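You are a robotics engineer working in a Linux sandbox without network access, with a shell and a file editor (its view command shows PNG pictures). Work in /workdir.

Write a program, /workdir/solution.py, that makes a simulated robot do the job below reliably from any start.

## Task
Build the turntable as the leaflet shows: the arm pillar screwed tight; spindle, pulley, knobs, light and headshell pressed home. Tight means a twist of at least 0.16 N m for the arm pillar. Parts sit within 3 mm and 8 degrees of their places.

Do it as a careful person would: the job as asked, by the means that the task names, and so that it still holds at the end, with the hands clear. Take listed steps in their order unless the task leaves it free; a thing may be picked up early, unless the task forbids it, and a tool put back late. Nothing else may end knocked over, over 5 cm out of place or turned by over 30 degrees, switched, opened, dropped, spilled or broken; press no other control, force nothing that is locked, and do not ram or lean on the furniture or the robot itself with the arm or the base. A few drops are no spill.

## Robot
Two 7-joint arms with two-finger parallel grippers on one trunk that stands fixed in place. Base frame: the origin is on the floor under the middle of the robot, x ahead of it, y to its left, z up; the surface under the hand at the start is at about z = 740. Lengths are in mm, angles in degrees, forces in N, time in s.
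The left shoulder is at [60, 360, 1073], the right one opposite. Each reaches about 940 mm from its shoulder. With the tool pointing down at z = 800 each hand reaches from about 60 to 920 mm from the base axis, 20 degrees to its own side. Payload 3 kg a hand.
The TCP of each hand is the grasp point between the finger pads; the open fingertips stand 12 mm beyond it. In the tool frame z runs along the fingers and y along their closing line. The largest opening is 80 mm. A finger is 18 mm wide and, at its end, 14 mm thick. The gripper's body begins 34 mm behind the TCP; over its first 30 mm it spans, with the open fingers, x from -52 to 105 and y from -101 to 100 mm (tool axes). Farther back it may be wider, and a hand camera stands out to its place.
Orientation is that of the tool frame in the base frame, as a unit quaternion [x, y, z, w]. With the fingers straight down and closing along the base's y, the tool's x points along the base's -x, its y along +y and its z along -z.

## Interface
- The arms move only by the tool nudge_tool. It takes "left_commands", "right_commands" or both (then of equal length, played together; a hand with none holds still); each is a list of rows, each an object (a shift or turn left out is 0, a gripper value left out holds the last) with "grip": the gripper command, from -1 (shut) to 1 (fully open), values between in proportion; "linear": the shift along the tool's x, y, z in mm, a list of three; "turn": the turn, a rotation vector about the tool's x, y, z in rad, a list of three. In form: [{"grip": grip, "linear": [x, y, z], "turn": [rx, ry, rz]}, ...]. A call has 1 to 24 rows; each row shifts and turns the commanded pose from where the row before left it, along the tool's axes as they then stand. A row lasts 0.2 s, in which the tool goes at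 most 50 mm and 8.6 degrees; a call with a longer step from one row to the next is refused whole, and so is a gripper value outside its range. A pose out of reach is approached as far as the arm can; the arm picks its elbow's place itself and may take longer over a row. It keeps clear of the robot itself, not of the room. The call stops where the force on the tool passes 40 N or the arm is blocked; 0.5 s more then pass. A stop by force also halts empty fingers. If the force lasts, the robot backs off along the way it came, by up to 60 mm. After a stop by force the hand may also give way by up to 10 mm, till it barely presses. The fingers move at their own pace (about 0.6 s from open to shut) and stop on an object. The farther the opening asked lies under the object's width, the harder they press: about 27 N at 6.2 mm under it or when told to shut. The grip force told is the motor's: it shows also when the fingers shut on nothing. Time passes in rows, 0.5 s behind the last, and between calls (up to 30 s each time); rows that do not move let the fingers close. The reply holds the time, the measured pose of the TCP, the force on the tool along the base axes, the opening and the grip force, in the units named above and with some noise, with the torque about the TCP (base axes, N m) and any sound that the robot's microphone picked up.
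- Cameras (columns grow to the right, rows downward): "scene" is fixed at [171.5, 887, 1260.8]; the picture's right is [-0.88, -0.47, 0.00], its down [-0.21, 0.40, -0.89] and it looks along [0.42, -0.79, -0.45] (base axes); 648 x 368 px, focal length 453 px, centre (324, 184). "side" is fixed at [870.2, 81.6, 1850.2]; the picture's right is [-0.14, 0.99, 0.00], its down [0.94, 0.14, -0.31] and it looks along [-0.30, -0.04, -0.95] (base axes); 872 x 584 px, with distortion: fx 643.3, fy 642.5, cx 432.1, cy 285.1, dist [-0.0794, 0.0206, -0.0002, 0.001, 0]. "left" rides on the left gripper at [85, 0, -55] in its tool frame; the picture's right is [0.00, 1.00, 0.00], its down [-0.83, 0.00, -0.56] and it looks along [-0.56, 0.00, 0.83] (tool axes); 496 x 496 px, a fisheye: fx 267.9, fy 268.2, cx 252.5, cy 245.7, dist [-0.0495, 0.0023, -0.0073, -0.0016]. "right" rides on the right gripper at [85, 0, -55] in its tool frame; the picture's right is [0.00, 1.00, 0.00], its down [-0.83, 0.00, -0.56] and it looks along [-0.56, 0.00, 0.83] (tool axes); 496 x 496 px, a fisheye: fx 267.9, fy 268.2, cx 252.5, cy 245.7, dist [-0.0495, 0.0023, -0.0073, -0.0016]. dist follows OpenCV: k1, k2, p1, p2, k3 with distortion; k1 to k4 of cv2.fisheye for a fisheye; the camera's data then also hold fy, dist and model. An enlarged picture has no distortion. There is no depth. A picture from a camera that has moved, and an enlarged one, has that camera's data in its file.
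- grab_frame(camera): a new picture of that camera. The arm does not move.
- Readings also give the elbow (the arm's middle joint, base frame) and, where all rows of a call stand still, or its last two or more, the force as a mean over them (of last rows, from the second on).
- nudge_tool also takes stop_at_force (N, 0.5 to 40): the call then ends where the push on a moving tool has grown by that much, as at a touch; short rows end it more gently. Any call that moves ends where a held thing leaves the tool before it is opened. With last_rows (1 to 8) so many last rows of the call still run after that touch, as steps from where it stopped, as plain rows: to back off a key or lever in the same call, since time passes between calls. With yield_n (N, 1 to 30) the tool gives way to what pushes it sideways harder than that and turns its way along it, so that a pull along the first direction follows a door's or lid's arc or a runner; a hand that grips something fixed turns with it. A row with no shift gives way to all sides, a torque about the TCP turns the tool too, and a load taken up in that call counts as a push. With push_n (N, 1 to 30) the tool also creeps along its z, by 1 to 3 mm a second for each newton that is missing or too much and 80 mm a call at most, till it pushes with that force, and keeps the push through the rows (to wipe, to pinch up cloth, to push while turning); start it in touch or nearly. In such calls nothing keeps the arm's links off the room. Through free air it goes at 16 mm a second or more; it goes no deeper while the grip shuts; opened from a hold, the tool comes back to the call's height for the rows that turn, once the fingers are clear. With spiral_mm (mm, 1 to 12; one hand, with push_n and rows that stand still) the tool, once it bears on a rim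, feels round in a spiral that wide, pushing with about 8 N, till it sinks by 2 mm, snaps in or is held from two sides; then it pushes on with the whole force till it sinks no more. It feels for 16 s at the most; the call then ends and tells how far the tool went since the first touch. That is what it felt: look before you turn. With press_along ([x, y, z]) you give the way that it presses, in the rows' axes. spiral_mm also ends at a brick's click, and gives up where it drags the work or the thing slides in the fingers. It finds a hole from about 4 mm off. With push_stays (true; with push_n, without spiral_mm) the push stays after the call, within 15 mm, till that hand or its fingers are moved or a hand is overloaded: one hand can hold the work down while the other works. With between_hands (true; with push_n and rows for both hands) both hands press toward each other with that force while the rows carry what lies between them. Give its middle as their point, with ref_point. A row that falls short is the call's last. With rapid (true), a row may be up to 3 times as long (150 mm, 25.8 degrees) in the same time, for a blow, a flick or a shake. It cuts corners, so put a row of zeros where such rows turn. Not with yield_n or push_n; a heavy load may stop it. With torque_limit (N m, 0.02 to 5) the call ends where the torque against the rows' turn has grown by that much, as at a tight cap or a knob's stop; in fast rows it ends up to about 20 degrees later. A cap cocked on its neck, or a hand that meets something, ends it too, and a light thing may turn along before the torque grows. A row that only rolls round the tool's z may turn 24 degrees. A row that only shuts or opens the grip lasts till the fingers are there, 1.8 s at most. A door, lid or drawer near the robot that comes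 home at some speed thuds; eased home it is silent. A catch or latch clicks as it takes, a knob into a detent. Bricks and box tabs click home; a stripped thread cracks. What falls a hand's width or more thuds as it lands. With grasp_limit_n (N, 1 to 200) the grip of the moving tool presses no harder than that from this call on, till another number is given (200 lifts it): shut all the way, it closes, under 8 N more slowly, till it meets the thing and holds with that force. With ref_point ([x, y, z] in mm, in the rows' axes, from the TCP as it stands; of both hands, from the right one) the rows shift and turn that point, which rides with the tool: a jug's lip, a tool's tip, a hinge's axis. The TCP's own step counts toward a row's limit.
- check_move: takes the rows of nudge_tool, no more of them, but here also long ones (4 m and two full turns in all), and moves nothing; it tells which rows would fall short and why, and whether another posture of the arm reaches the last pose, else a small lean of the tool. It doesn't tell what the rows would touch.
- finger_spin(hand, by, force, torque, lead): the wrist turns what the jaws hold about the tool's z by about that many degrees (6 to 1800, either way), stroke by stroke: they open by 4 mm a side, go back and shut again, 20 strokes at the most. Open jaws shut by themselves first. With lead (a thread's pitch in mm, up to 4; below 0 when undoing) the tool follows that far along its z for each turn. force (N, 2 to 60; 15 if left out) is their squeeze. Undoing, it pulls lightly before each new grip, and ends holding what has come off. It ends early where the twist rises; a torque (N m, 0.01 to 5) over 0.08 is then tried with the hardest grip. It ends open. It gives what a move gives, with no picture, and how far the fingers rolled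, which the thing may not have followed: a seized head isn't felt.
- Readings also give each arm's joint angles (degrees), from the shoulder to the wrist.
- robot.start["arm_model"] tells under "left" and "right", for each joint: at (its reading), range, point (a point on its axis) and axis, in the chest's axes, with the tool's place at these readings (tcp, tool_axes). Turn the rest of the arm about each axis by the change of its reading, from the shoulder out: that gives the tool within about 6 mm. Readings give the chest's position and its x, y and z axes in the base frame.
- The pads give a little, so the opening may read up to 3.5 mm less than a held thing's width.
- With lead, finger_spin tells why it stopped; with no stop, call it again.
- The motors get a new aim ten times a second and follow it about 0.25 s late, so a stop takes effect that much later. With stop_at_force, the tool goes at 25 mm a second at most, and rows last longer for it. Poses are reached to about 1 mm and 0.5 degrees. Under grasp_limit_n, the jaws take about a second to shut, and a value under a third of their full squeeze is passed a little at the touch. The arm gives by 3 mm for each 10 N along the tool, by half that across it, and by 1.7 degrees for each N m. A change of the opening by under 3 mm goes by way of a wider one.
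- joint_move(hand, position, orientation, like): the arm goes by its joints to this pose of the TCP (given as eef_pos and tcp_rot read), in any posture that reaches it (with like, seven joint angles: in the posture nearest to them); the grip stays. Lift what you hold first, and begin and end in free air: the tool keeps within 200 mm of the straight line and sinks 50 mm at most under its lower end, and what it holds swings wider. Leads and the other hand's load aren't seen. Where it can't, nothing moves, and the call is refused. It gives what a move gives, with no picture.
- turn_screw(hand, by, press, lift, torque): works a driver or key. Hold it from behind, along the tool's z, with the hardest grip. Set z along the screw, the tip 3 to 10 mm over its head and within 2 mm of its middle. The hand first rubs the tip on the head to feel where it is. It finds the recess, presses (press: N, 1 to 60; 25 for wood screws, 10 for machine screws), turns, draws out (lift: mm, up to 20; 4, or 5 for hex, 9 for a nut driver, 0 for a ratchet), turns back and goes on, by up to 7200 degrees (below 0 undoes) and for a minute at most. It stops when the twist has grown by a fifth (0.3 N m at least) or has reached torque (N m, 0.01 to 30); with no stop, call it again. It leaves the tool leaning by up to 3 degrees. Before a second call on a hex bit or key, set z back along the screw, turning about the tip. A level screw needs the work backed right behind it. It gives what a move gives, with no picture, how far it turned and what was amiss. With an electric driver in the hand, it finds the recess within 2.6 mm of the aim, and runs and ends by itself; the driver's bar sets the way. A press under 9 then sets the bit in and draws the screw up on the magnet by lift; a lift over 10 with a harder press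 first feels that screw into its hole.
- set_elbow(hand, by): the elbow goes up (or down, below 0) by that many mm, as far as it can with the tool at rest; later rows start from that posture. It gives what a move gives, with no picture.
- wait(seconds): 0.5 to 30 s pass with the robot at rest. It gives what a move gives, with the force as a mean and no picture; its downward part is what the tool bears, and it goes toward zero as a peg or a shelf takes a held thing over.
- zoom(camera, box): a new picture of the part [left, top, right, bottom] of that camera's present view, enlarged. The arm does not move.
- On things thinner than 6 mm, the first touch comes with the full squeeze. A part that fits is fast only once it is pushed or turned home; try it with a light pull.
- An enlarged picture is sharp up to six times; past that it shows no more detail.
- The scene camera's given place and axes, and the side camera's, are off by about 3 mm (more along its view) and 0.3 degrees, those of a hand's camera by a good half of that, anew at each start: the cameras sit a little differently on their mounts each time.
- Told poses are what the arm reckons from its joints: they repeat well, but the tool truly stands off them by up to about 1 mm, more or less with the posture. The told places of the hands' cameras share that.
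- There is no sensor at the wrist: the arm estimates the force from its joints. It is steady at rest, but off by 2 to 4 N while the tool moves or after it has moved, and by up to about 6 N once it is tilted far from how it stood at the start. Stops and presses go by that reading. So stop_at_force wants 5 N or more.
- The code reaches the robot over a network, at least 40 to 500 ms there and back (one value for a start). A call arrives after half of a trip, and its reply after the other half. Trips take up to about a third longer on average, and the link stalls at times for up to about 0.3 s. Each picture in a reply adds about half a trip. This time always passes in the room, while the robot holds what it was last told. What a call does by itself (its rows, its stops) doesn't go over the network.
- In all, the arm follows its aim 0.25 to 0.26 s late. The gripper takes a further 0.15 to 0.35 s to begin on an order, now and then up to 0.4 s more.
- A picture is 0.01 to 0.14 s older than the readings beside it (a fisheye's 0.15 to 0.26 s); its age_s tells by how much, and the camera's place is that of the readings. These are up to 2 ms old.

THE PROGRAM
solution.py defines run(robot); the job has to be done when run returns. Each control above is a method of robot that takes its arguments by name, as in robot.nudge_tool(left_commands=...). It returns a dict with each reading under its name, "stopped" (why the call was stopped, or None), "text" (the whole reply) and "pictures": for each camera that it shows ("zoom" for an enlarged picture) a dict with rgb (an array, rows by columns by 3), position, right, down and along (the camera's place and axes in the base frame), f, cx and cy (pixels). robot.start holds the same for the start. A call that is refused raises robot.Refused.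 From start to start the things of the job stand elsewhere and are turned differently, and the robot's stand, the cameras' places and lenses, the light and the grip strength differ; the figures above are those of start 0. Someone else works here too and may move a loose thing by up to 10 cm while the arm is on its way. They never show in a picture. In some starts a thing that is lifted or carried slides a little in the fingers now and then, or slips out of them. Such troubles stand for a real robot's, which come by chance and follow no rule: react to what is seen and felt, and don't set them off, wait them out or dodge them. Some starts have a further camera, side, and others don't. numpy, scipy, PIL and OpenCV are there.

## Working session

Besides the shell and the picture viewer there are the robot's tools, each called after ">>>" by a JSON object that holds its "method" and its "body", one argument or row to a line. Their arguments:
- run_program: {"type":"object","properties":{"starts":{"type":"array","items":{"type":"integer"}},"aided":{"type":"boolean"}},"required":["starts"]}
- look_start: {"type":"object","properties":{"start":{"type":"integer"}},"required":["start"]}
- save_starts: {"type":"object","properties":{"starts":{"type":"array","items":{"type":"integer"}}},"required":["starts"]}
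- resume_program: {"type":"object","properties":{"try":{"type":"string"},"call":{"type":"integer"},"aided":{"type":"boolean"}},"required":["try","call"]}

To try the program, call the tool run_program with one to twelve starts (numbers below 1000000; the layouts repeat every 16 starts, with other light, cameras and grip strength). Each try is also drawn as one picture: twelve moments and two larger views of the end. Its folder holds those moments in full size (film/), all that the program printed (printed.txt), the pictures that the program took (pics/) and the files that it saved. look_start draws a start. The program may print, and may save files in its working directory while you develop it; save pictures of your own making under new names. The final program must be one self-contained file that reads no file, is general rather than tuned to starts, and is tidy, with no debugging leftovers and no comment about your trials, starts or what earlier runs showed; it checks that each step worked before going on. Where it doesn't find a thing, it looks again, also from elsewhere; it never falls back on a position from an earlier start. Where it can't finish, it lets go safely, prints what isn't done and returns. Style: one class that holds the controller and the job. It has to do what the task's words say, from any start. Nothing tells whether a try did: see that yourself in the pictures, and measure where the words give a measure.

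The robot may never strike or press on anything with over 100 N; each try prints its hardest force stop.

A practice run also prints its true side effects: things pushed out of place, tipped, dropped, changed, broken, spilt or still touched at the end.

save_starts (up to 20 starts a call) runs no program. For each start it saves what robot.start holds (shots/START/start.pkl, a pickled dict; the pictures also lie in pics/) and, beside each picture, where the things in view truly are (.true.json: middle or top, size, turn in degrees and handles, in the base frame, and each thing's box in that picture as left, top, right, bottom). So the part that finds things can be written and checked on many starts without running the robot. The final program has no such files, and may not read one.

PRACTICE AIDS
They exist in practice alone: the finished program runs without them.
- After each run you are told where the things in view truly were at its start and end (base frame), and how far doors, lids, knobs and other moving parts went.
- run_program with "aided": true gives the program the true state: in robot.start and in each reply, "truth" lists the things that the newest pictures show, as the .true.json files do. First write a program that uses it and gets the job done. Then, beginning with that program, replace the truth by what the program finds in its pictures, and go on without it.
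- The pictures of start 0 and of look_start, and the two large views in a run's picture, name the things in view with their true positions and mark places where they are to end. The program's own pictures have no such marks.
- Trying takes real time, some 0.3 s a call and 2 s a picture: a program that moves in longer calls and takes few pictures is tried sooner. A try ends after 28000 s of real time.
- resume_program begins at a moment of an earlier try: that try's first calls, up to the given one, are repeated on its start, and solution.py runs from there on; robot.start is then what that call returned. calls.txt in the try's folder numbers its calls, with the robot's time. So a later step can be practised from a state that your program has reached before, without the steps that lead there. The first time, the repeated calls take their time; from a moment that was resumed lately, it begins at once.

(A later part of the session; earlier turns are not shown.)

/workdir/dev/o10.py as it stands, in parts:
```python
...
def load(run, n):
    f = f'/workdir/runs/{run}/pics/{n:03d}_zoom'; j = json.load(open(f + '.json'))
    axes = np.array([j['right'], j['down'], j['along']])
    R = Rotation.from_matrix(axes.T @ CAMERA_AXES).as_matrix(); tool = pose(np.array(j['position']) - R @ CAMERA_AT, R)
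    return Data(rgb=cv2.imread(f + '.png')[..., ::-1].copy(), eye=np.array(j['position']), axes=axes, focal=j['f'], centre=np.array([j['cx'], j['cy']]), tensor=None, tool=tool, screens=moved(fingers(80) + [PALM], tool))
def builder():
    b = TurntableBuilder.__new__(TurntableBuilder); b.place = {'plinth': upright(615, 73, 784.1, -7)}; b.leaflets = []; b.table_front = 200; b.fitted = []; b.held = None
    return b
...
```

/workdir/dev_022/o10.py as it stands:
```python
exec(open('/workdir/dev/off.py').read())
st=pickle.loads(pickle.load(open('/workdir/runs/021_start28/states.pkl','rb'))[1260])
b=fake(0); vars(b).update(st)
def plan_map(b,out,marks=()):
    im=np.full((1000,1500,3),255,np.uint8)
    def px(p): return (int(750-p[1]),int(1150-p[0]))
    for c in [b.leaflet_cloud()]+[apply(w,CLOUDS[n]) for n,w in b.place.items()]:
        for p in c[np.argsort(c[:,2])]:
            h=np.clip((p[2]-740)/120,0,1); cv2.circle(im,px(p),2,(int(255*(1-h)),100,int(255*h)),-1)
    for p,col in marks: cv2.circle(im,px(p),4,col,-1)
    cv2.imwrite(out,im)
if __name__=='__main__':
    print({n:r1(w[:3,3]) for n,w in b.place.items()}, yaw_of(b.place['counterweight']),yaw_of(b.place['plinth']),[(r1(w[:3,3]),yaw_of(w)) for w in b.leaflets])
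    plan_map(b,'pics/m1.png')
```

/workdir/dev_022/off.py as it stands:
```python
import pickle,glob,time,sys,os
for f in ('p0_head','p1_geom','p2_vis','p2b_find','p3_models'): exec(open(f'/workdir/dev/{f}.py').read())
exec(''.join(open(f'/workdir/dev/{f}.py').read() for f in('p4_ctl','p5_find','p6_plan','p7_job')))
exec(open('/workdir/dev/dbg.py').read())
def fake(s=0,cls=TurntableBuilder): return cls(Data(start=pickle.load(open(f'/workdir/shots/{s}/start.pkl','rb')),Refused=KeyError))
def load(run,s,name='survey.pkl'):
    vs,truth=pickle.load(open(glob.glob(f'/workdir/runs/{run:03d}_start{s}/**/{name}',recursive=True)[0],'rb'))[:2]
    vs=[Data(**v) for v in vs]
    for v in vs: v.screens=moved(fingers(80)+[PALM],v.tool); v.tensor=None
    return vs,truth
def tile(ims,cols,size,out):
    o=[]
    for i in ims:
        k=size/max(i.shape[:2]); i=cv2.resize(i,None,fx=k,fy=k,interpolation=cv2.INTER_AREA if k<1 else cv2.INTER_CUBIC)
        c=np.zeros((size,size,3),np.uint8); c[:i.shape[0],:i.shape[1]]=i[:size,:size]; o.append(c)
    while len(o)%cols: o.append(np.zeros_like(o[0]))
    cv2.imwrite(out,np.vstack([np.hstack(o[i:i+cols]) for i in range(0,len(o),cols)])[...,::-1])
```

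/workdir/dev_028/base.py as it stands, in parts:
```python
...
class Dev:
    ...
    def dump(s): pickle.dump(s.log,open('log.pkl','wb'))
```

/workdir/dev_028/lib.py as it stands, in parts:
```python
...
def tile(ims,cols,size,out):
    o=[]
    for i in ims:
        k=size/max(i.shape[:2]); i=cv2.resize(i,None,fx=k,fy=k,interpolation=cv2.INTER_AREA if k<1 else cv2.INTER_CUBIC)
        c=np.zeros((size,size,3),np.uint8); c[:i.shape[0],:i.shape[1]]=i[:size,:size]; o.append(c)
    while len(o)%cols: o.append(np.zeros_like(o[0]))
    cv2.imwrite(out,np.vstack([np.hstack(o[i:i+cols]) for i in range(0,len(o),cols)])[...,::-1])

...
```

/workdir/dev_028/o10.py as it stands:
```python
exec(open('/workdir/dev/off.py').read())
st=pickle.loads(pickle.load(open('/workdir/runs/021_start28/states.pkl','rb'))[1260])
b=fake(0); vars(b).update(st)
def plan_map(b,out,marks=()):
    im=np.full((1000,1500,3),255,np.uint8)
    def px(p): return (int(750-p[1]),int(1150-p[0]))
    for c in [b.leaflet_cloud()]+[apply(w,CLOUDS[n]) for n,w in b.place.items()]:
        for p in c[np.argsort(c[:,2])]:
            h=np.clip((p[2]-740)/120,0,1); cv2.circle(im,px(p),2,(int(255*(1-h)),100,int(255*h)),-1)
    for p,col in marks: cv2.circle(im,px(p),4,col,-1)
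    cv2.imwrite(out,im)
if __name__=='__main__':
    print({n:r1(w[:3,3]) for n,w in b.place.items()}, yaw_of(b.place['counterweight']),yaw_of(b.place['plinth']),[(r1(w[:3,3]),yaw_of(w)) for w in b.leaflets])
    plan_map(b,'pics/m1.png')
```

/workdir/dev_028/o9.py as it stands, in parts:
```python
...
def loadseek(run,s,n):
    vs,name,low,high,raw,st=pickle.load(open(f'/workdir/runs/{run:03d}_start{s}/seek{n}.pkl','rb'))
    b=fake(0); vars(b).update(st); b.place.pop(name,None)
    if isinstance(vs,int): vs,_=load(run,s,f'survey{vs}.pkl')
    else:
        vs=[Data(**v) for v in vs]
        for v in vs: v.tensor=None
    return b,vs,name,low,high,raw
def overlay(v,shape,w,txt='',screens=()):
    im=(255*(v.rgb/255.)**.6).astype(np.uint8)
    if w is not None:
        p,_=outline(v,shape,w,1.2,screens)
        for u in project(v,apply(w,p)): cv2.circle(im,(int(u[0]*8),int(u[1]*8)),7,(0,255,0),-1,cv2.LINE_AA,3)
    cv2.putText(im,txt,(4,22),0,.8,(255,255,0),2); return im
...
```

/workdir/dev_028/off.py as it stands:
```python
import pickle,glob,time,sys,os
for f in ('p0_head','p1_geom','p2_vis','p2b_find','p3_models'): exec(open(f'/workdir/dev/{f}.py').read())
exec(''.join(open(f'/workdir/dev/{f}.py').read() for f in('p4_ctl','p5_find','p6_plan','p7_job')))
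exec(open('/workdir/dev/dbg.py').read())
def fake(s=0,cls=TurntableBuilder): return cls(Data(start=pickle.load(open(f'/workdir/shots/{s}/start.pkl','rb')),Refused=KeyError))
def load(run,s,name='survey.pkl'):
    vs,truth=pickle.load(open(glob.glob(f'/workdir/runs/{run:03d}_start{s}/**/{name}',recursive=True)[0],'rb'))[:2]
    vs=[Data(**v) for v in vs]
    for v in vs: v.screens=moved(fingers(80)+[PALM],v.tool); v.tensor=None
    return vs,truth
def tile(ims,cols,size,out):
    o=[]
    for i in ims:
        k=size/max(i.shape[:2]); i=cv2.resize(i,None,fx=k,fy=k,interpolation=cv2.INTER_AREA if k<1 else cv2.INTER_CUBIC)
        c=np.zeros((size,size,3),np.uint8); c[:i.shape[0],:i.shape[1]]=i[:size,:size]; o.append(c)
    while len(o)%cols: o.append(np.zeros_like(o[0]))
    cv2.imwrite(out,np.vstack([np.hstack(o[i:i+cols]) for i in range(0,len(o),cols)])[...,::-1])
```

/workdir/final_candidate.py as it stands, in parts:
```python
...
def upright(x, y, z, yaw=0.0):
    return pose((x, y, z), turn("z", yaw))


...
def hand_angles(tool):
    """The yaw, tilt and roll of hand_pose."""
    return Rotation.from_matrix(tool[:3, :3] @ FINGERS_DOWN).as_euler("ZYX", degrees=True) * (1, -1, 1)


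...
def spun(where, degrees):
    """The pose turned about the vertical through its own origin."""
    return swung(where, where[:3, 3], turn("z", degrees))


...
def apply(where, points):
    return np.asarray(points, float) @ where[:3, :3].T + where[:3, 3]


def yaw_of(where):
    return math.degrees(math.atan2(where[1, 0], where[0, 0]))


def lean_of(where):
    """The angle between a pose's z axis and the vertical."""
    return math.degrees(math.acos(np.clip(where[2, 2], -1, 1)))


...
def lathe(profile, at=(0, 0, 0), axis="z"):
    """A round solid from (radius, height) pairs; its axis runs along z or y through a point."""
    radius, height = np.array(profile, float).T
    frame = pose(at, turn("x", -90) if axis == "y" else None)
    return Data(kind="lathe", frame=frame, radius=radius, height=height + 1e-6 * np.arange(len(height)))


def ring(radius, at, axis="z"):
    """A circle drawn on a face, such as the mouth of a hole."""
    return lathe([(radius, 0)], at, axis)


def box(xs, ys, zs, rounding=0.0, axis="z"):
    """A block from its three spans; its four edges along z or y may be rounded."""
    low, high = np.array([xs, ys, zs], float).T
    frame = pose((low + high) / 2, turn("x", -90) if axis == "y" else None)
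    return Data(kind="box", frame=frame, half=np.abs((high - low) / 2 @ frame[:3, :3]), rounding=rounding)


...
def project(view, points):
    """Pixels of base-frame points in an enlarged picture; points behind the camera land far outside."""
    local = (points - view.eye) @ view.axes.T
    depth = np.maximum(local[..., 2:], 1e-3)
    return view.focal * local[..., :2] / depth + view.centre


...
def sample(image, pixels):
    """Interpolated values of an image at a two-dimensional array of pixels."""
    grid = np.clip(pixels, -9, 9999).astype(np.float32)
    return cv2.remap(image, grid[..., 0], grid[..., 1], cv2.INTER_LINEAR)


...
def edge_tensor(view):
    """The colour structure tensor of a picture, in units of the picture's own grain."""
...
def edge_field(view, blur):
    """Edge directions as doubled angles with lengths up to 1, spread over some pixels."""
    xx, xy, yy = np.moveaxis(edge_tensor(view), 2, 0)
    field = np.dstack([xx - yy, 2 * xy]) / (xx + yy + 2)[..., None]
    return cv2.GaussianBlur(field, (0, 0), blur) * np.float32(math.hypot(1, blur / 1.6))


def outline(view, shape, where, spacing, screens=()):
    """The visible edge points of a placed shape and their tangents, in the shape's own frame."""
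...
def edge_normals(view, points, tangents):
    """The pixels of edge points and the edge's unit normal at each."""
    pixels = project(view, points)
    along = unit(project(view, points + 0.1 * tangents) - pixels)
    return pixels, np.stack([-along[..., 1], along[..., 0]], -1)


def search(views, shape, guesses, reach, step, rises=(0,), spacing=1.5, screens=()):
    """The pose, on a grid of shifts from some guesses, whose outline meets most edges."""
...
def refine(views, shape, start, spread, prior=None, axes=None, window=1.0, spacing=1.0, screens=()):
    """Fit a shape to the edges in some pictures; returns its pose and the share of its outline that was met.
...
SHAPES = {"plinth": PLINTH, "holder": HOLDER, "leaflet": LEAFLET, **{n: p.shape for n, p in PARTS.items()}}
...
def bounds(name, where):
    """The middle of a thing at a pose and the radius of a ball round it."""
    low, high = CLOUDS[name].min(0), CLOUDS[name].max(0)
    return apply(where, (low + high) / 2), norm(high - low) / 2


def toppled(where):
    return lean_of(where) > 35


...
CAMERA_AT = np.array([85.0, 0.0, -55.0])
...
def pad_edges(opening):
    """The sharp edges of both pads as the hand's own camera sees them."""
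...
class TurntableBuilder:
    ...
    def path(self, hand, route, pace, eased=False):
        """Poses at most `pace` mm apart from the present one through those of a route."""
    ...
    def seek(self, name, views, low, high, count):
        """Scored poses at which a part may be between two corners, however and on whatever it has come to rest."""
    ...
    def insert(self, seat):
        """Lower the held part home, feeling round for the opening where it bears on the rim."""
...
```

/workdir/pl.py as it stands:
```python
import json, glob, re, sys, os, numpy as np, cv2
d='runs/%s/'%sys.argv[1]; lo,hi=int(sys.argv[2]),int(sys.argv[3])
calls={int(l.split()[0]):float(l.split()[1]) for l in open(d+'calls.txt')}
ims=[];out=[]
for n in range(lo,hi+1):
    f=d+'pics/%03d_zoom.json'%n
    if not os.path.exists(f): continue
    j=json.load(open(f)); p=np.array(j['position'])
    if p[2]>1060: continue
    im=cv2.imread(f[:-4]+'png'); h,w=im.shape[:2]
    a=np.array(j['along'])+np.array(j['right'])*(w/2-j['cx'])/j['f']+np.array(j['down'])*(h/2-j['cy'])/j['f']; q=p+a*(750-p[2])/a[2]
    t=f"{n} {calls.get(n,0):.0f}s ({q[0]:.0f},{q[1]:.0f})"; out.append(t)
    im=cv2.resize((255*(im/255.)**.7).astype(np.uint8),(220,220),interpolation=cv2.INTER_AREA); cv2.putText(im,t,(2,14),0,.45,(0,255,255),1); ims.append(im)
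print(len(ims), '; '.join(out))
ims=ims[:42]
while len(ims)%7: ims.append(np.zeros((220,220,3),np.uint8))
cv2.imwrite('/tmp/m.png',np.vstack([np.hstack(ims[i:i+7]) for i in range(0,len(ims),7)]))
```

View /tmp/m.png

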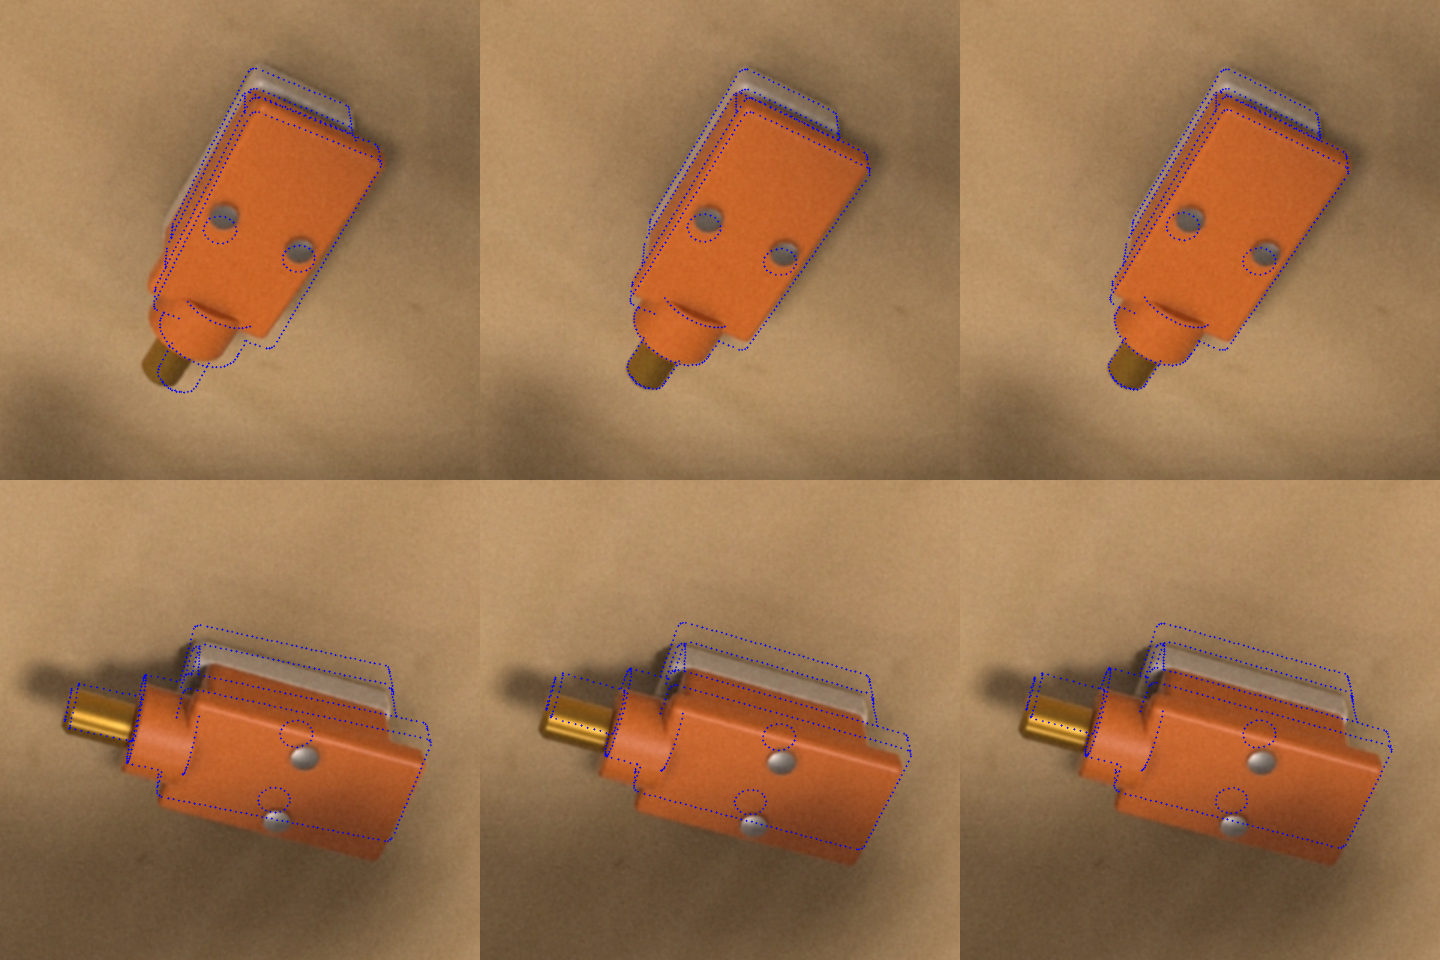

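```bash
cd /workdir && cat > dev/o12.py <<'E'
from o10 import *
def calib(run, n):
    view = load(run, n); view.screens = []
    best = None
    for op in (39.6, 40, 40.4):
        pads = pad_edges(op)
        seen = search([view], pads, [view.tool], 4.5, 0.5, np.arange(-5, 5.1, 0.5))
        seen, share = refine([view], pads, seen, (3, 3, 3, 0.01, 0.01, 0.01), prior=view.tool)
        e = -apply(inv(view.tool), seen[:3, 3])
        if best is None or share > best[0]: best = (share, e, op)
    return best
def cal_load(run, n, e):
    v = load(run, n); v.eye = apply(v.tool, CAMERA_AT + e); return v
if __name__ == '__main__':
    run = '029_start140'
    for n in (3, 7): print(n, calib(run, n))
    e = calib(run, 7)[1]; b = builder(); sh = SHAPES['headshell']
    for a, c in ((892, 894), (958, 960), (1038, 1040), (1114, 1116)):
        views = [cal_load(run, n, e) for n in (a, c)]
        p = np.array([460, -276.])
        sc, w = b.seek('headshell', views, p - 15, p + 15, 3)[0]
        print(a, round(sc, 2), w[:3, 3].round(1), round(yaw_of(w)))
        for v in views:
            s2 = search([v], sh, [spun(w, a) for a in range(-8, 9, 2)], 5, .5)
            w2, sh2 = refine([v], sh, s2, (3, 3, .15, .2, .2, 3), spacing=1.5, window=1.5)
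            print('    alone', w2[:3, 3].round(1), round(yaw_of(w2), 1), round(sh2, 2), hand_angles(v.tool).round(0))
E
cd dev && python3 o12.py; sed -n '889,897p;955,961p' ../runs/029_start140/calls.txt; grep -o '"age_s.*' ../runs/029_start140/pics/{892,894,958,960}_zoom.json
```

```text
3 (np.float64(0.9694507033969156), array([-2.28040088, -0.91076225,  4.08929558]), 39.6)
889 1489.1 s nudge_tool
890 1489.1 s zoom
891 1489.2 s zoom
892 1492.0 s nudge_tool
893 1492.0 s zoom
894 1492.1 s zoom
895 1494.5 s nudge_tool
896 1494.6 s zoom
897 1494.6 s zoom
955 1704.4 s zoom
956 1707.0 s nudge_tool
957 1709.8 s nudge_tool
958 1709.8 s zoom
959 1709.9 s zoom
960 1712.7 s nudge_tool
961 1712.7 s zoom
../runs/029_start140/pics/892_zoom.json:"age_s": 0.24}
../runs/029_start140/pics/894_zoom.json:"age_s": 0.262}
../runs/029_start140/pics/958_zoom.json:"age_s": 0.242}
../runs/029_start140/pics/960_zoom.json:"age_s": 0.23}Traceback (most recent call last):
  File "/workdir/dev/o12.py", line 16, in <module>
    for n in (3, 7): print(n, calib(run, n))
                              ~~~~~^^^^^^^^
  File "/workdir/dev/o12.py", line 3, in calib
    view = load(run, n); view.screens = []
  File "/workdir/dev/o10.py", line 6, in load
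    f = f'/workdir/runs/{run}/pics/{n:03d}_zoom'; j = json.load(open(f + '.json'))
                                                                ~~~~^^^^^^^^^^^^^
FileNotFoundError: [Errno 2] No such file or directory: '/workdir/runs/029_start140/pics/007_zoom.json'
```

```bash
cd /workdir && ls runs/029_start140/pics | sort -n | grep png | head -8;  ls runs/029_start140/pics | sort -n | grep png | tail -3; head -9 runs/029_start140/calls.txt; tail -3 runs/029_start140/calls.txt; cat runs/029_start140/pics/003_zoom.json
```

```text
000_left.png
000_right.png
000_scene.png
000_side.png
003_zoom.png
008_zoom.png
013_zoom.png
014_zoom.png
1307_zoom.png
1314_zoom.png
1315_zoom.png
1 1.1 s nudge_tool
2 1.8 s nudge_tool
3 1.9 s zoom
4 3.5 s nudge_tool
5 4.7 s nudge_tool
6 5.4 s nudge_tool
7 5.4 s zoom
8 6.8 s nudge_tool
9 10.1 s nudge_tool
1251 2413.6 s nudge_tool
1252 2414.4 s nudge_tool
1253 2415.5 s nudge_tool
{"position": [560.5, 247.1, 1055.8], "right": [-0.0002, 1.0, -0.0008], "down": [0.827, 0.0006, 0.5621], "along": [0.5621, -0.0005, -0.827], "f": 478.8, "cx": 249.3, "cy": -16.9, "age_s": 0.205}
```

```bash
cd /workdir/dev && sed -i 's/(3, 7)/(3, 8)/; s/calib(run, 7)/calib(run, 8)/' o12.py && python3 o12.py
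```

```text
3 (np.float64(0.9694507033969156), array([-2.28040088, -0.91076225,  4.08929558]), 39.6)
8 (np.float64(0.9664976609390772), array([-0.16886677,  1.70948315,  1.31175367]), 39.6)
892 0.26 [ 447.  -278.1  740.1] 101
    alone [ 447.  -278.3  740.1] 101.5 0.3 [40.  0.  0.]
    alone [ 447.  -277.2  740.1] 102.3 0.3 [120.  -0.   0.]
958 0.24 [ 459.  -275.6  740.2] -75
    alone [ 459.6 -275.7  740.2] -77.9 0.38 [40.  0. -0.]
    alone [ 459.  -276.1  740.2] -79.2 0.29 [120.  -0.   0.]
1038 0.24 [ 445.4 -278.1  739.9] 101
    alone [ 447.1 -278.4  739.9] 103.0 0.29 [40.  0.  0.]
    alone [ 445.4 -277.5  739.9] 101.7 0.29 [120.   0.  -0.]
1114 0.25 [ 459.  -275.7  740.2] -76
    alone [ 459.4 -275.6  740.2] -77.6 0.4 [40.  0. -0.]
    alone [ 458.9 -275.7  740.2] -78.2 0.39 [120.   0.  -0.]
```

```bash
cd /workdir && for r in runs/026_* runs/025_*; do awk '/INSTALL stylus/{p=1} /INSTALL pitch/{p=0} p' $r/log.txt | grep -E "advance|snap|SEATED|SPIRAL" | cut -c1-200 | sed "s|^|${r:5:11} |"; done | head -50; grep -h "INSPECT headshell" runs/02[0-7]*/log.txt | cut -c1-150 | head -20; grep -hE " f[0-9]+ headshell" runs/02[56]*/log.txt | awk '{printf "%s ", $4}'
```

```text
026_start21 #218   nudge_tool stopped=None heard=snap  [17.7, 13.3]
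026_start21 #219   advance 15.9:0 14.9:1 13.6:0 11.6:1 9.9:1 9.4:2 8.3:3 6.5:3 6.0:5 5.1:6 4.5:8 2.1:6 0.7:6 0.7:4 grip 13.3 22.7
026_start21 #222   SEATED stylus light [-0.2, -0.5, 0.4] true None
026_start22 #228   nudge_tool stopped=None heard=snap  [49.0, 13.1]
026_start22 #229   advance 15.9:0 14.3:-1 13.1:-1 11.8:-1 10.5:1 9.6:2 8.3:2 6.7:1 5.7:2 5.4:4 4.6:7 2.6:6 1.0:6 1.0:2 grip 13.1 40.0
026_start22 #232   SEATED stylus light [-0.5, -0.8, 0.6] true None
026_start25 #217   nudge_tool stopped=None heard=snap  [17.7, 13.2]
026_start25 #218   advance 16.2:0 14.7:1 12.4:1 11.5:0 9.9:1 9.2:3 8.0:4 7.0:4 5.6:7 5.2:8 4.7:10 2.1:8 0.7:8 0.7:2 grip 13.2 34.9
026_start25 #221   SEATED stylus light [-0.4, 0.4, 0.1] true None
026_start26 #233   nudge_tool stopped=None heard=snap  [48.8, 13.2]
026_start26 #236   advance 16.3:0 14.9:-0 13.4:-2 11.6:-2 11.2:-1 11.0:2 10.5:3 7.4:1 5.3:2 4.3:5 3.9:6 1.4:4 0.5:5 0.5:8 0.5:4 grip 13.2 24.0
026_start26 #240   SEATED stylus light [0.2, -0.3, -0.2] true None
026_start32 #222   nudge_tool stopped=None heard=snap  [17.7, 13.3]
026_start32 #223   advance 16.0:0 14.6:-0 13.1:0 11.1:1 10.3:3 8.5:3 7.3:2 5.5:6 4.2:8 2.7:7 0.7:7 0.7:2 grip 13.3 35.4
026_start32 #226   SEATED stylus light [-0.5, -0.1, 0.3] true None
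026_start60 #225   nudge_tool stopped=None heard=snap  [49.0, 13.2]
026_start60 #226   advance 15.9:0 14.8:0 13.6:2 10.8:2 10.3:2 9.5:4 8.4:6 6.7:2 5.9:4 5.4:6 4.4:7 2.8:7 0.8:8 0.8:2 grip 13.2 45.2
026_start60 #229   SEATED stylus light [-0.5, -0.8, 1.4] true None
025_start18 #270   nudge_tool stopped=None heard=snap  [13.1, 17.6]
025_start18 #272   advance 16.0:0 15.2:1 14.5:3 14.2:4 12.3:3 10.6:4 10.5:7 10.5:2 grip 13.1 28.0
025_start18 #276   SEATED stylus light [-1.4, 0.4, 1.0] true None
025_start19 #227   nudge_tool stopped=None heard=snap  [49.0, 13.5]
025_start19 #228   advance 16.6:0 15.0:-0 13.0:-1 11.9:-2 10.4:-2 9.4:0 7.8:1 4.8:4 4.0:5 3.4:8 1.8:6 -0.0:5 -0.0:3 grip 13.5 23.8
025_start19 #231   SEATED stylus light [-0.2, -0.0, 0.1] true None
025_start20 #249   nudge_tool stopped=None heard=snap  [13.3, 17.6]
025_start20 #250   advance 15.9:0 13.7:2 12.5:1 10.6:-0 9.8:0 8.0:2 6.7:2 5.7:3 5.2:5 4.4:7 2.6:6 0.7:7 0.7:2 grip 13.3 21.3
025_start20 #253   SEATED stylus light [1.5, -0.4, 2.1] true None
025_start44 #221   nudge_tool stopped=None heard=snap  [49.2, 13.3]
025_start44 #222   advance 15.7:0 14.7:0 13.3:0 12.0:0 10.4:2 10.1:4 7.6:4 6.1:5 5.0:7 4.9:8 3.9:9 3.6:9 1.3:7 1.3:4 grip 13.3 29.4
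025_start44 #225   SEATED stylus light [-0.1, 0.8, 1.2] true None
#662   INSPECT headshell [473.0, -175.0, 749.0] -> 0.44 ([472.7, -175.4, 748.5], 85) {'centre': [473.0, -174.0, 749.0], 'tilt': 90, 'yaw': 65.0}
#710   INSPECT headshell [400.0, -140.0, 751.0] -> 0.48 ([398.9, -141.2, 750.5], 0) {'centre': [399.0, -141.0, 750.0], 'tilt': 90, 'yaw': 65.0}
#584   INSPECT headshell [576.0, -243.0, 751.0] -> 0.43 ([575.8, -242.9, 750.3], 0) {'centre': [575.0, -244.0, 750.0], 'tilt': 90, 'yaw': -108.0}
#540   INSPECT headshell [461.0, -277.0, 751.0] -> 0.17 ([461.2, -277.1, 750.4], 0) {'centre': [462.0, -277.0, 750.0], 'tilt': 90, 'yaw': -122.0}
#547   INSPECT headshell [625.0, -270.0, 768.0] -> 0.09 ([630.4, -279.8, 768.0], 85) {'centre': [462.0, -277.0, 750.0], 'tilt': 90, 'yaw': -122.0}
#552   INSPECT headshell [589.0, -169.0, 748.0] -> 0.12 ([552.8, -195.2, 750.7], 166) {'centre': [462.0, -277.0, 750.0], 'tilt': 90, 'yaw': -122.0}
#557   INSPECT headshell [651.0, -262.0, 768.0] -> 0.08 ([628.8, -272.4, 769.9], 176) {'centre': [462.0, -277.0, 750.0], 'tilt': 90, 'yaw': -122.0}
#562   INSPECT headshell [573.0, -199.0, 769.0] -> 0.16 ([560.7, -224.0, 748.5], 85) {'centre': [462.0, -277.0, 750.0], 'tilt': 90, 'yaw': -122.0}
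#611   INSPECT headshell [461.0, -277.0, 751.0] -> 0.21 ([461.4, -277.4, 750.3], 0) {'centre': [462.0, -277.0, 750.0], 'tilt': 90, 'yaw': -122.0}
#619   INSPECT headshell [594.0, -158.0, 748.0] -> 0.09 ([608.0, -165.8, 750.4], 166) {'centre': [462.0, -277.0, 750.0], 'tilt': 90, 'yaw': -122.0}
#627   INSPECT headshell [459.0, -255.0, 748.0] -> 0.19 ([461.3, -277.4, 750.2], 0) {'centre': [462.0, -277.0, 750.0], 'tilt': 90, 'yaw': -122.0}
#635   INSPECT headshell [636.0, -158.0, 749.0] -> 0.15 ([602.4, -168.9, 748.5], 85) {'centre': [462.0, -277.0, 750.0], 'tilt': 90, 'yaw': -122.0}
#640   INSPECT headshell [754.0, -206.0, 768.0] -> 0.14 ([766.4, -214.6, 748.5], 85) {'centre': [462.0, -277.0, 750.0], 'tilt': 90, 'yaw': -122.0}
#689   INSPECT headshell [460.0, -276.0, 751.0] -> 0.29 ([461.5, -277.8, 750.3], 0) {'centre': [462.0, -277.0, 750.0], 'tilt': 90, 'yaw': -122.0}
#696   INSPECT headshell [568.0, -212.0, 769.0] -> 0.19 ([559.6, -251.5, 748.6], 85) {'centre': [462.0, -277.0, 750.0], 'tilt': 90, 'yaw': -122.0}
#704   INSPECT headshell [566.0, -264.0, 770.0] -> 0.17 ([559.7, -250.3, 748.7], 85) {'centre': [462.0, -277.0, 750.0], 'tilt': 90, 'yaw': -122.0}
#779   INSPECT headshell [460.0, -300.0, 750.0] -> 0.41 ([462.0, -299.5, 750.3], 0) 
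0.63 0.62 0.62 0.62 0.61 0.60 0.53 0.53 0.51 0.52 0.65 0.70 0.56 0.59 0.55 0.56 0.51 0.52 0.52 0.51 0.54 0.55 0.53 0.54 0.62 0.63 0.60 0.60 0.58 0.67 0.53 0.58 0.51 0.57 0.57 0.56 0.53 0.62 0.55 0.57 0.74 0.77 0.50 0.50 0.44 0.45 0.45 0.52 0.55 0.62 0.65 0.65 0.65 0.71 0.66 0.66 0.61 0.61 0.74 0.71 
```

```bash
cd /workdir && python3 pl.py 029_start140 300 445
```

```text
25 316 468s (778,-281); 318 470s (781,-282); 321 473s (779,-278); 323 475s (778,-279); 333 493s (777,-279); 335 496s (776,-280); 338 498s (909,164); 339 498s (671,11); 340 500s (73,-369); 360 525s (726,47); 367 533s (670,319); 369 536s (671,319); 377 552s (674,318); 379 553s (674,318); 383 557s (646,-24); 384 558s (631,-30); 385 558s (520,-76); 410 590s (632,-31); 416 597s (710,345); 418 616s (711,344); 426 630s (715,342); 428 631s (714,342); 432 637s (486,-13); 433 637s (487,-28); 434 637s (497,-141)
```

View /tmp/m.png

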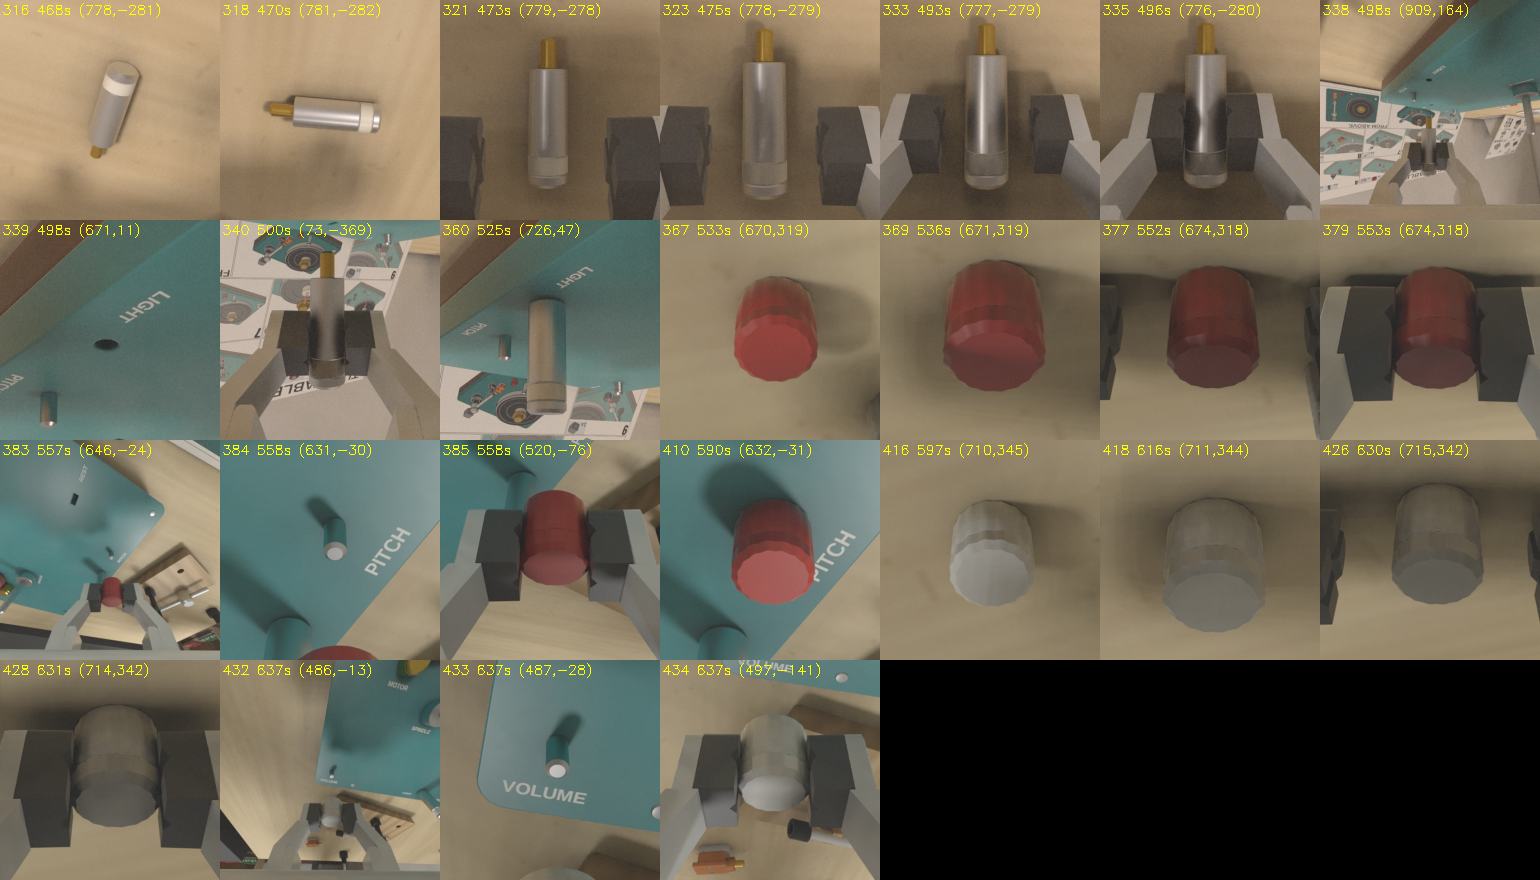

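```bash
cd /workdir; cat dev/o9.py dev/off.py | head -70; python3 - <<'E'
import glob, pickle, collections
c = collections.Counter()
import sys; sys.path.insert(0,'/workdir'); import solution
for f in sorted(glob.glob('runs/*/seek*[0-9].pkl')):
    try: v, name, low, high, raw, st = pickle.load(open(f, 'rb'))
    except Exception as e: c['bad']+=1; continue
    if isinstance(v, list): c[name, raw is not None, f.split('/')[1][:3]] += 1
print(sorted(c.items(), key=str)); 
E
nproc
```

```text
exec(open('/workdir/dev/off.py').read())
def loadseek(run,s,n):
    vs,name,low,high,raw,st=pickle.load(open(f'/workdir/runs/{run:03d}_start{s}/seek{n}.pkl','rb'))
    b=fake(0); vars(b).update(st); b.place.pop(name,None)
    if isinstance(vs,int): vs,_=load(run,s,f'survey{vs}.pkl')
    else:
        vs=[Data(**v) for v in vs]
        for v in vs: v.tensor=None
    return b,vs,name,low,high,raw
def overlay(v,shape,w,txt='',screens=()):
    im=(255*(v.rgb/255.)**.6).astype(np.uint8)
    if w is not None:
        p,_=outline(v,shape,w,1.2,screens)
        for u in project(v,apply(w,p)): cv2.circle(im,(int(u[0]*8),int(u[1]*8)),7,(0,255,0),-1,cv2.LINE_AA,3)
    cv2.putText(im,txt,(4,22),0,.8,(255,255,0),2); return im
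if __name__=='__main__':
    ims=[]
    for a in sys.argv[1:]:
        b,vs,name,low,high,raw=loadseek(*map(int,a.split(':')))
        sc,w=b.seek(name,vs,low,high,3)[0]
        print(a,name,round(sc,2),round(lean_of(w)),r1(colour_of(vs,w,CLOUDS[name],[]),2),COLOURS[name],refine(vs,SHAPES[name],w,(1,1,1,1,1,1),window=1.5,spacing=1.5)[1])
        ims+=[overlay(vs[0],SHAPES[name],w,f'{a} {sc:.2f}'),overlay(vs[1],SHAPES[name],None)]
    tile(ims,4,450,'pics/m1.png')
import pickle,glob,time,sys,os
for f in ('p0_head','p1_geom','p2_vis','p2b_find','p3_models'): exec(open(f'/workdir/dev/{f}.py').read())
exec(''.join(open(f'/workdir/dev/{f}.py').read() for f in('p4_ctl','p5_find','p6_plan','p7_job')))
exec(open('/workdir/dev/dbg.py').read())
def fake(s=0,cls=TurntableBuilder): return cls(Data(start=pickle.load(open(f'/workdir/shots/{s}/start.pkl','rb')),Refused=KeyError))
def load(run,s,name='survey.pkl'):
    vs,truth=pickle.load(open(glob.glob(f'/workdir/runs/{run:03d}_start{s}/**/{name}',recursive=True)[0],'rb'))[:2]
    vs=[Data(**v) for v in vs]
    for v in vs: v.screens=moved(fingers(80)+[PALM],v.tool); v.tensor=None
    return vs,truth
def tile(ims,cols,size,out):
    o=[]
    for i in ims:
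        k=size/max(i.shape[:2]); i=cv2.resize(i,None,fx=k,fy=k,interpolation=cv2.INTER_AREA if k<1 else cv2.INTER_CUBIC)
        c=np.zeros((size,size,3),np.uint8); c[:i.shape[0],:i.shape[1]]=i[:size,:size]; o.append(c)
    while len(o)%cols: o.append(np.zeros_like(o[0]))
    cv2.imwrite(out,np.vstack([np.hstack(o[i:i+cols]) for i in range(0,len(o),cols)])[...,::-1])
[(('arm pillar', False, '025'), 5), (('arm pillar', False, '026'), 3), (('arm pillar', True, '018'), 12), (('arm pillar', True, '019'), 1), (('arm pillar', True, '020'), 1), (('arm pillar', True, '021'), 3), (('arm rest', True, '018'), 28), (('arm rest', True, '019'), 3), (('counterweight', False, '025'), 2), (('counterweight', False, '026'), 2), (('counterweight', True, '018'), 11), (('counterweight', True, '019'), 1), (('counterweight', True, '020'), 3), (('counterweight', True, '021'), 8), (('counterweight', True, '022'), 37), (('headshell', False, '026'), 1), (('headshell', True, '018'), 1), (('headshell', True, '020'), 3), (('headshell', True, '021'), 7), (('motor pulley', True, '018'), 2), (('pitch knob', False, '026'), 6), (('pitch knob', True, '018'), 2), (('platter', False, '026'), 1), (('platter', True, '021'), 2), (('record weight', False, '026'), 1), (('record weight', True, '018'), 2), (('record weight', True, '019'), 1), (('record weight', True, '021'), 4), (('spindle', True, '018'), 2), (('spindle', True, '019'), 20), (('stylus light', False, '026'), 1), (('stylus light', True, '018'), 3), (('stylus light', True, '021'), 3), (('tonearm', True, '018'), 3), (('tonearm', True, '020'), 1), (('tonearm', True, '021'), 2), (('volume knob', False, '026'), 1), (('volume knob', True, '018'), 16), (('volume knob', True, '021'), 1)]
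2
```

```bash
cd /workdir && cat > dev/o13.py <<'E'
import sys; sys.argv=sys.argv[:1]
exec(open('/workdir/dev/o9.py').read().split("if __name__")[0])
import re as _re, json
sys.path.insert(0,'/workdir/dev')
import o12
def cases(which=None):
    for f in sorted(glob.glob('/workdir/runs/*/seek*[0-9].pkl')):
        run,s,n=map(int,_re.search(r'runs/(\d+)_start(\d+)/seek(\d+)',f).groups())
        v,name,*_=pickle.load(open(f,'rb'))
        if isinstance(v,list) and (which is None or name in which): yield (f'{run}:{s}:{n}',*loadseek(run,s,n))
    if which is None or 'headshell' in which:
        e=o12.calib('029_start140',8)[1]
        for a,c in ((892,894),(958,960),(1038,1040),(1114,1116),(897,899),(903,905),(968,970),(1065,1067)):
            b=fake(0); b.place={'plinth':upright(615,73,784.1,-7),'holder':upright(584,-159,760,-109)}; b.table_front=200
            vs=[o12.cal_load('029_start140',n,e) for n in (a,c)]
            p=np.array({897:(560,-163.),903:(590,-174.),968:(500,-150.),1065:(684,-129.)}.get(a,(460,-276.)))
            yield f'29:140:{a}',b,vs,'headshell',p-15,p+15,{'centre':[459,-276,750],'tilt':90,'yaw':-78}
if __name__=='__main__':
    ims=[]; good=[]
    for tag,b,vs,name,low,high,raw in cases(['headshell']):
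        found=b.seek(name,vs,low,high,3); sc,w=found[0] if found else (0,None)
        here=raw is None or norm(np.array(raw['centre'][:2])-(low+high)/2)<30
        print(tag,round(sc,2),w is not None and (r1(bounds(name,w)[0]),round(lean_of(w)),round(yaw_of(w))),here and raw and (raw['centre'],raw['tilt'],raw['yaw']))
        if here and w is not None: ims+=[overlay(vs[0],SHAPES[name],w,f'{tag} {sc:.2f}')[100:400,100:400],overlay(vs[1],SHAPES[name],None)[100:400,100:400]]
    tile(ims,6,260,'/tmp/m.png')
E
python3 dev/o13.py
```

```text
18:0:1185 0.33 ([499.8, -185.2, 750.4], 0, -74) ([500.0, -184.0, 750.0], 90, -74.0)
20:6:662 0.44 ([472.7, -175.4, 748.5], 85, 65) ([473.0, -174.0, 749.0], 90, 65.0)
20:6:710 0.48 ([398.9, -141.2, 750.5], 0, 65) ([399.0, -141.0, 750.0], 90, 65.0)
20:9:584 0.43 ([575.8, -242.9, 750.3], 0, -108) ([575.0, -244.0, 750.0], 90, -108.0)
21:15:547 0.09 ([630.4, -279.8, 768.0], 85, 88) False
21:15:557 0.08 ([628.8, -272.4, 769.9], 176, 174) False
21:15:562 0.16 ([560.7, -224.0, 748.5], 85, -1) False
21:15:619 0.11 ([591.8, -165.7, 750.1], 166, 87) False
21:15:635 0.15 ([602.4, -168.9, 748.5], 85, 89) False
21:15:640 0.14 ([766.4, -214.6, 748.5], 85, -2) False
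21:15:696 0.19 ([559.6, -251.5, 748.6], 85, -1) False
26:22:779 0.41 ([462.0, -299.5, 750.3], 0, 90) None
29:140:892 0.26 ([446.9, -278.1, 750.5], 0, 101) ([459, -276, 750], 90, -78)
29:140:958 0.24 ([459.1, -275.5, 750.6], 0, -75) ([459, -276, 750], 90, -78)
29:140:1038 0.24 ([445.3, -278.1, 750.3], 0, 101) ([459, -276, 750], 90, -78)
29:140:1114 0.25 ([459.2, -275.7, 750.6], 0, -76) ([459, -276, 750], 90, -78)
29:140:897 0.09 ([547.5, -181.4, 770.0], 176, -20) False
29:140:903 0.08 ([553.5, -162.6, 770.3], 166, 152) False
29:140:968 0.11 ([490.3, -132.2, 770.3], 166, -19) False
29:140:1065 0.13 ([688.8, -166.2, 768.5], 85, -19) False
```

View /tmp/m.png

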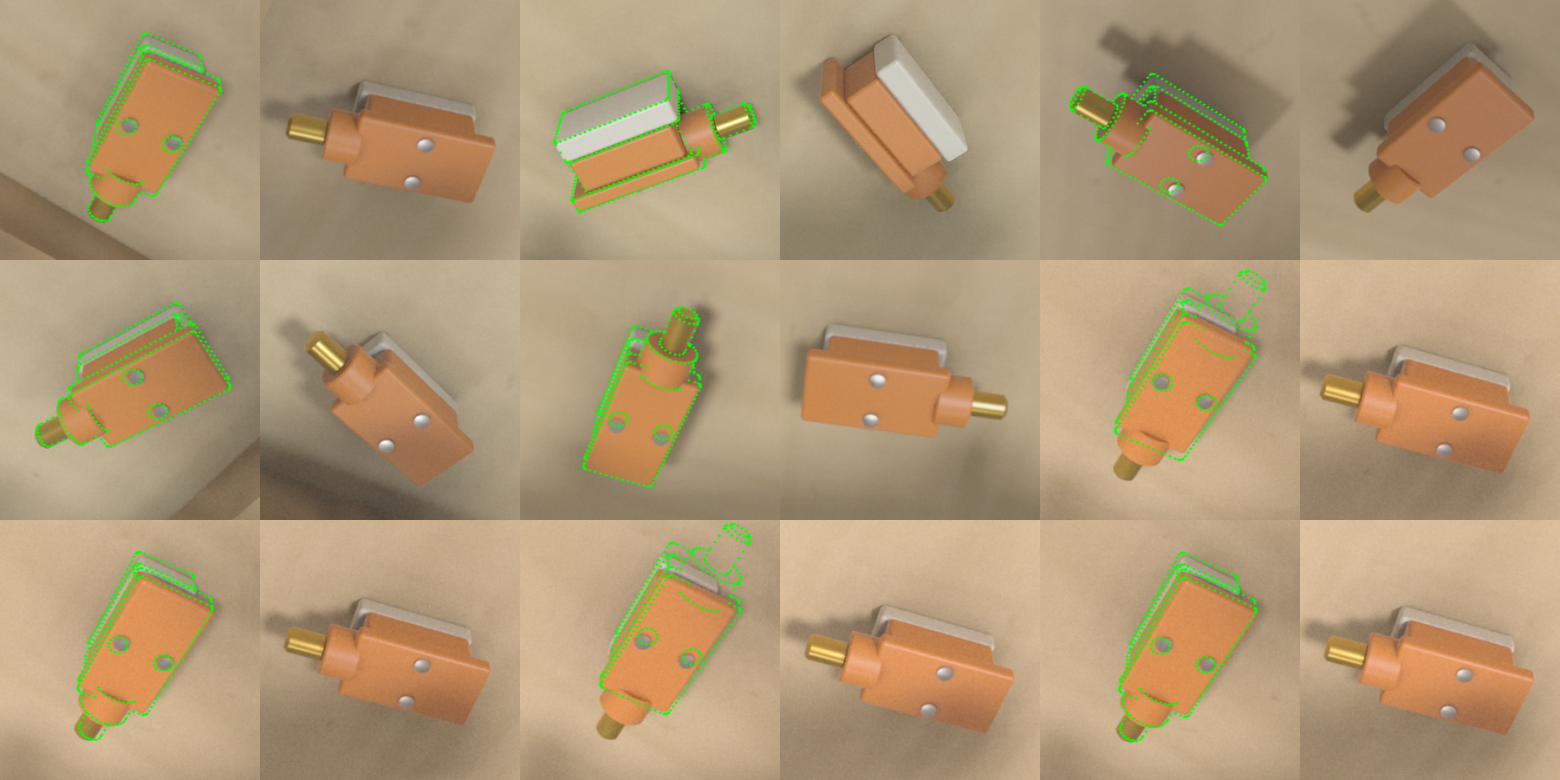

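```bash
cd /workdir && cat > dev/o14.py <<'E'
exec(open('/workdir/dev/o13.py').read().split("\nif __name__=='__main__'")[0])
P0=dict(bx=7.6,by0=-20,by1=8.8,bz=5.9,br=1,mx=8.1,my0=-19.1,my1=8,mz=15.1,px=8.9,py0=-23.3,py1=9.8,pz=18.8,pr=1,cr=6,cy0=7,cy1=14.5,gr=3,gy=22.8,sr=2.1,sx=5.6,sy=-5.8,sz=19,az=14.9)
def model(p):
    p=Data(**p)
    return [box((-p.bx,p.bx),(p.by0,p.by1),(0,p.bz),p.br), box((-p.mx,p.mx),(p.my0,p.my1),(p.bz,p.mz)), box((-p.px,p.px),(p.py0,p.py1),(p.mz,p.pz),p.pr),
      lathe([(p.cr,p.cy0),(p.cr,p.cy1),(p.gr,p.cy1),(p.gr,p.gy),(p.gr-.8,p.gy+.8)],(0,0,p.az),'y'), ring(p.sr,(-p.sx,p.sy,p.sz)), ring(p.sr,(p.sx,p.sy,p.sz))]
data=[]
for tag,b,vs,name,low,high,raw in cases(['headshell']):
    if tag.startswith('21') or tag in('29:140:897','29:140:903','29:140:968','29:140:1065','29:140:1038','29:140:958'): continue
    w=b.seek(name,vs,low,high,3)[0][1]
    if tag.startswith('29'): w=upright(459.2,-275.6,740,-78)
    w=search(vs,SHAPES[name],[spun(w,a) for a in range(-4,5,2)],2,.4)
    data.append([tag,vs,[w,w]])
def repose(p):
    sh=model(p); out=[]
    for d in data:
        w,s=refine(d[1],sh,d[2][0],(2,2,.3,.5,.5,2) if not toppled(d[2][0]) else (2,2,1,3,3,3),spacing=.7,window=.8); out.append(round(s,2))
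        d[2]=[refine([v],sh,w,(.4,.4,.02,.01,.01,.01),spacing=.7,window=.6)[0] for v in d[1]]
    return out
fields={id(v):edge_field(v,1.0) for d in data for v in d[1]}
def score(p):
    sh=model(p); t=0;n=0
    for d in data:
        for v,w in zip(d[1],d[2]):
            pts,tan=outline(v,sh,w,.7); px,nn=edge_normals(v,apply(w,pts),tan@w[:3,:3].T); nx,ny=nn.T
            ten=sample(edge_tensor(v),px[None])[0]; a=np.sqrt(np.maximum(ten[:,0]*nx*nx+2*ten[:,1]*nx*ny+ten[:,2]*ny*ny,0))
            t+=np.log1p(a).sum(); n+=len(pts)
    return t/n
p=dict(P0); print(repose(p),score(p))
for it in range(3):
    for k in p:
        if k in('az','gy'): continue
        best=max((score({**p,k:p[k]+d})-.002*abs(d),d) for d in ((-1,-.6,-.3,0,.3,.6,1) if it==0 else (-.3,-.15,0,.15,.3)) if p[k]+d>0 or k not in('br','pr'))
        p[k]=round(p[k]+best[1],2)
    print(repose(p),round(score(p),3),{k:v for k,v in p.items() if v!=P0[k]},flush=True)
pickle.dump(p,open('/tmp/hs.pkl','wb'))
ims=[]
for d in data[:6]:
    for v,w in zip(d[1],d[2]):
        im=cv2.resize((255*(v.rgb/255.)**.6).astype(np.uint8),None,fx=2,fy=2,interpolation=cv2.INTER_CUBIC)
        for u in project(v,apply(w,outline(v,model(p),w,.9)[0])): cv2.circle(im,(int(u[0]*2+1),int(u[1]*2+1)),1,(0,0,255),-1)
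        c=(2*project(v,bounds('headshell',w)[0])).astype(int); ims.append(im[max(c[1]-250,0):c[1]+250,max(c[0]-250,0):c[0]+250])
tile(ims,4,390,'/tmp/m.png')
E
time python3 dev/o14.py
```

```text
[np.float64(0.52), np.float64(0.72), np.float64(0.56), np.float64(0.5), np.float64(0.49), np.float64(0.44), np.float64(0.42)] 1.7836819893143592
[np.float64(0.66), np.float64(0.69), np.float64(0.57), np.float64(0.68), np.float64(0.64), np.float64(0.51), np.float64(0.53)] 1.966 {'by0': -19.4, 'by1': 8.5, 'br': 1.3, 'mx': 7.5, 'my1': 7, 'mz': 15.4, 'px': 8.6, 'py1': 8.8, 'pz': 18.5, 'gr': 2.7, 'sr': 1.1, 'sy': -6.8}
[np.float64(0.7), np.float64(0.7), np.float64(0.63), np.float64(0.71), np.float64(0.71), np.float64(0.6), np.float64(0.61)] 2.018 {'by0': -19.4, 'by1': 8.5, 'bz': 5.75, 'br': 1.3, 'mx': 7.65, 'my1': 6.7, 'mz': 15.4, 'px': 8.75, 'py1': 8.65, 'pz': 18.5, 'cr': 5.85, 'cy1': 14.65, 'gr': 2.85, 'sr': 1.4, 'sy': -7.1, 'sz': 19.3}
[np.float64(0.76), np.float64(0.71), np.float64(0.65), np.float64(0.73), np.float64(0.74), np.float64(0.61), np.float64(0.61)] 2.047 {'by0': -19.4, 'by1': 8.5, 'bz': 5.75, 'br': 1.3, 'mx': 7.65, 'my0': -18.8, 'my1': 6.55, 'mz': 15.4, 'px': 8.75, 'py1': 8.65, 'pz': 18.5, 'cr': 5.85, 'cy0': 6.85, 'cy1': 14.65, 'gr': 2.85, 'sr': 1.7, 'sx': 5.45, 'sy': -7.25, 'sz': 19.6}
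real	1m24.189s
user	1m24.405s
sys	0m0.244s
```

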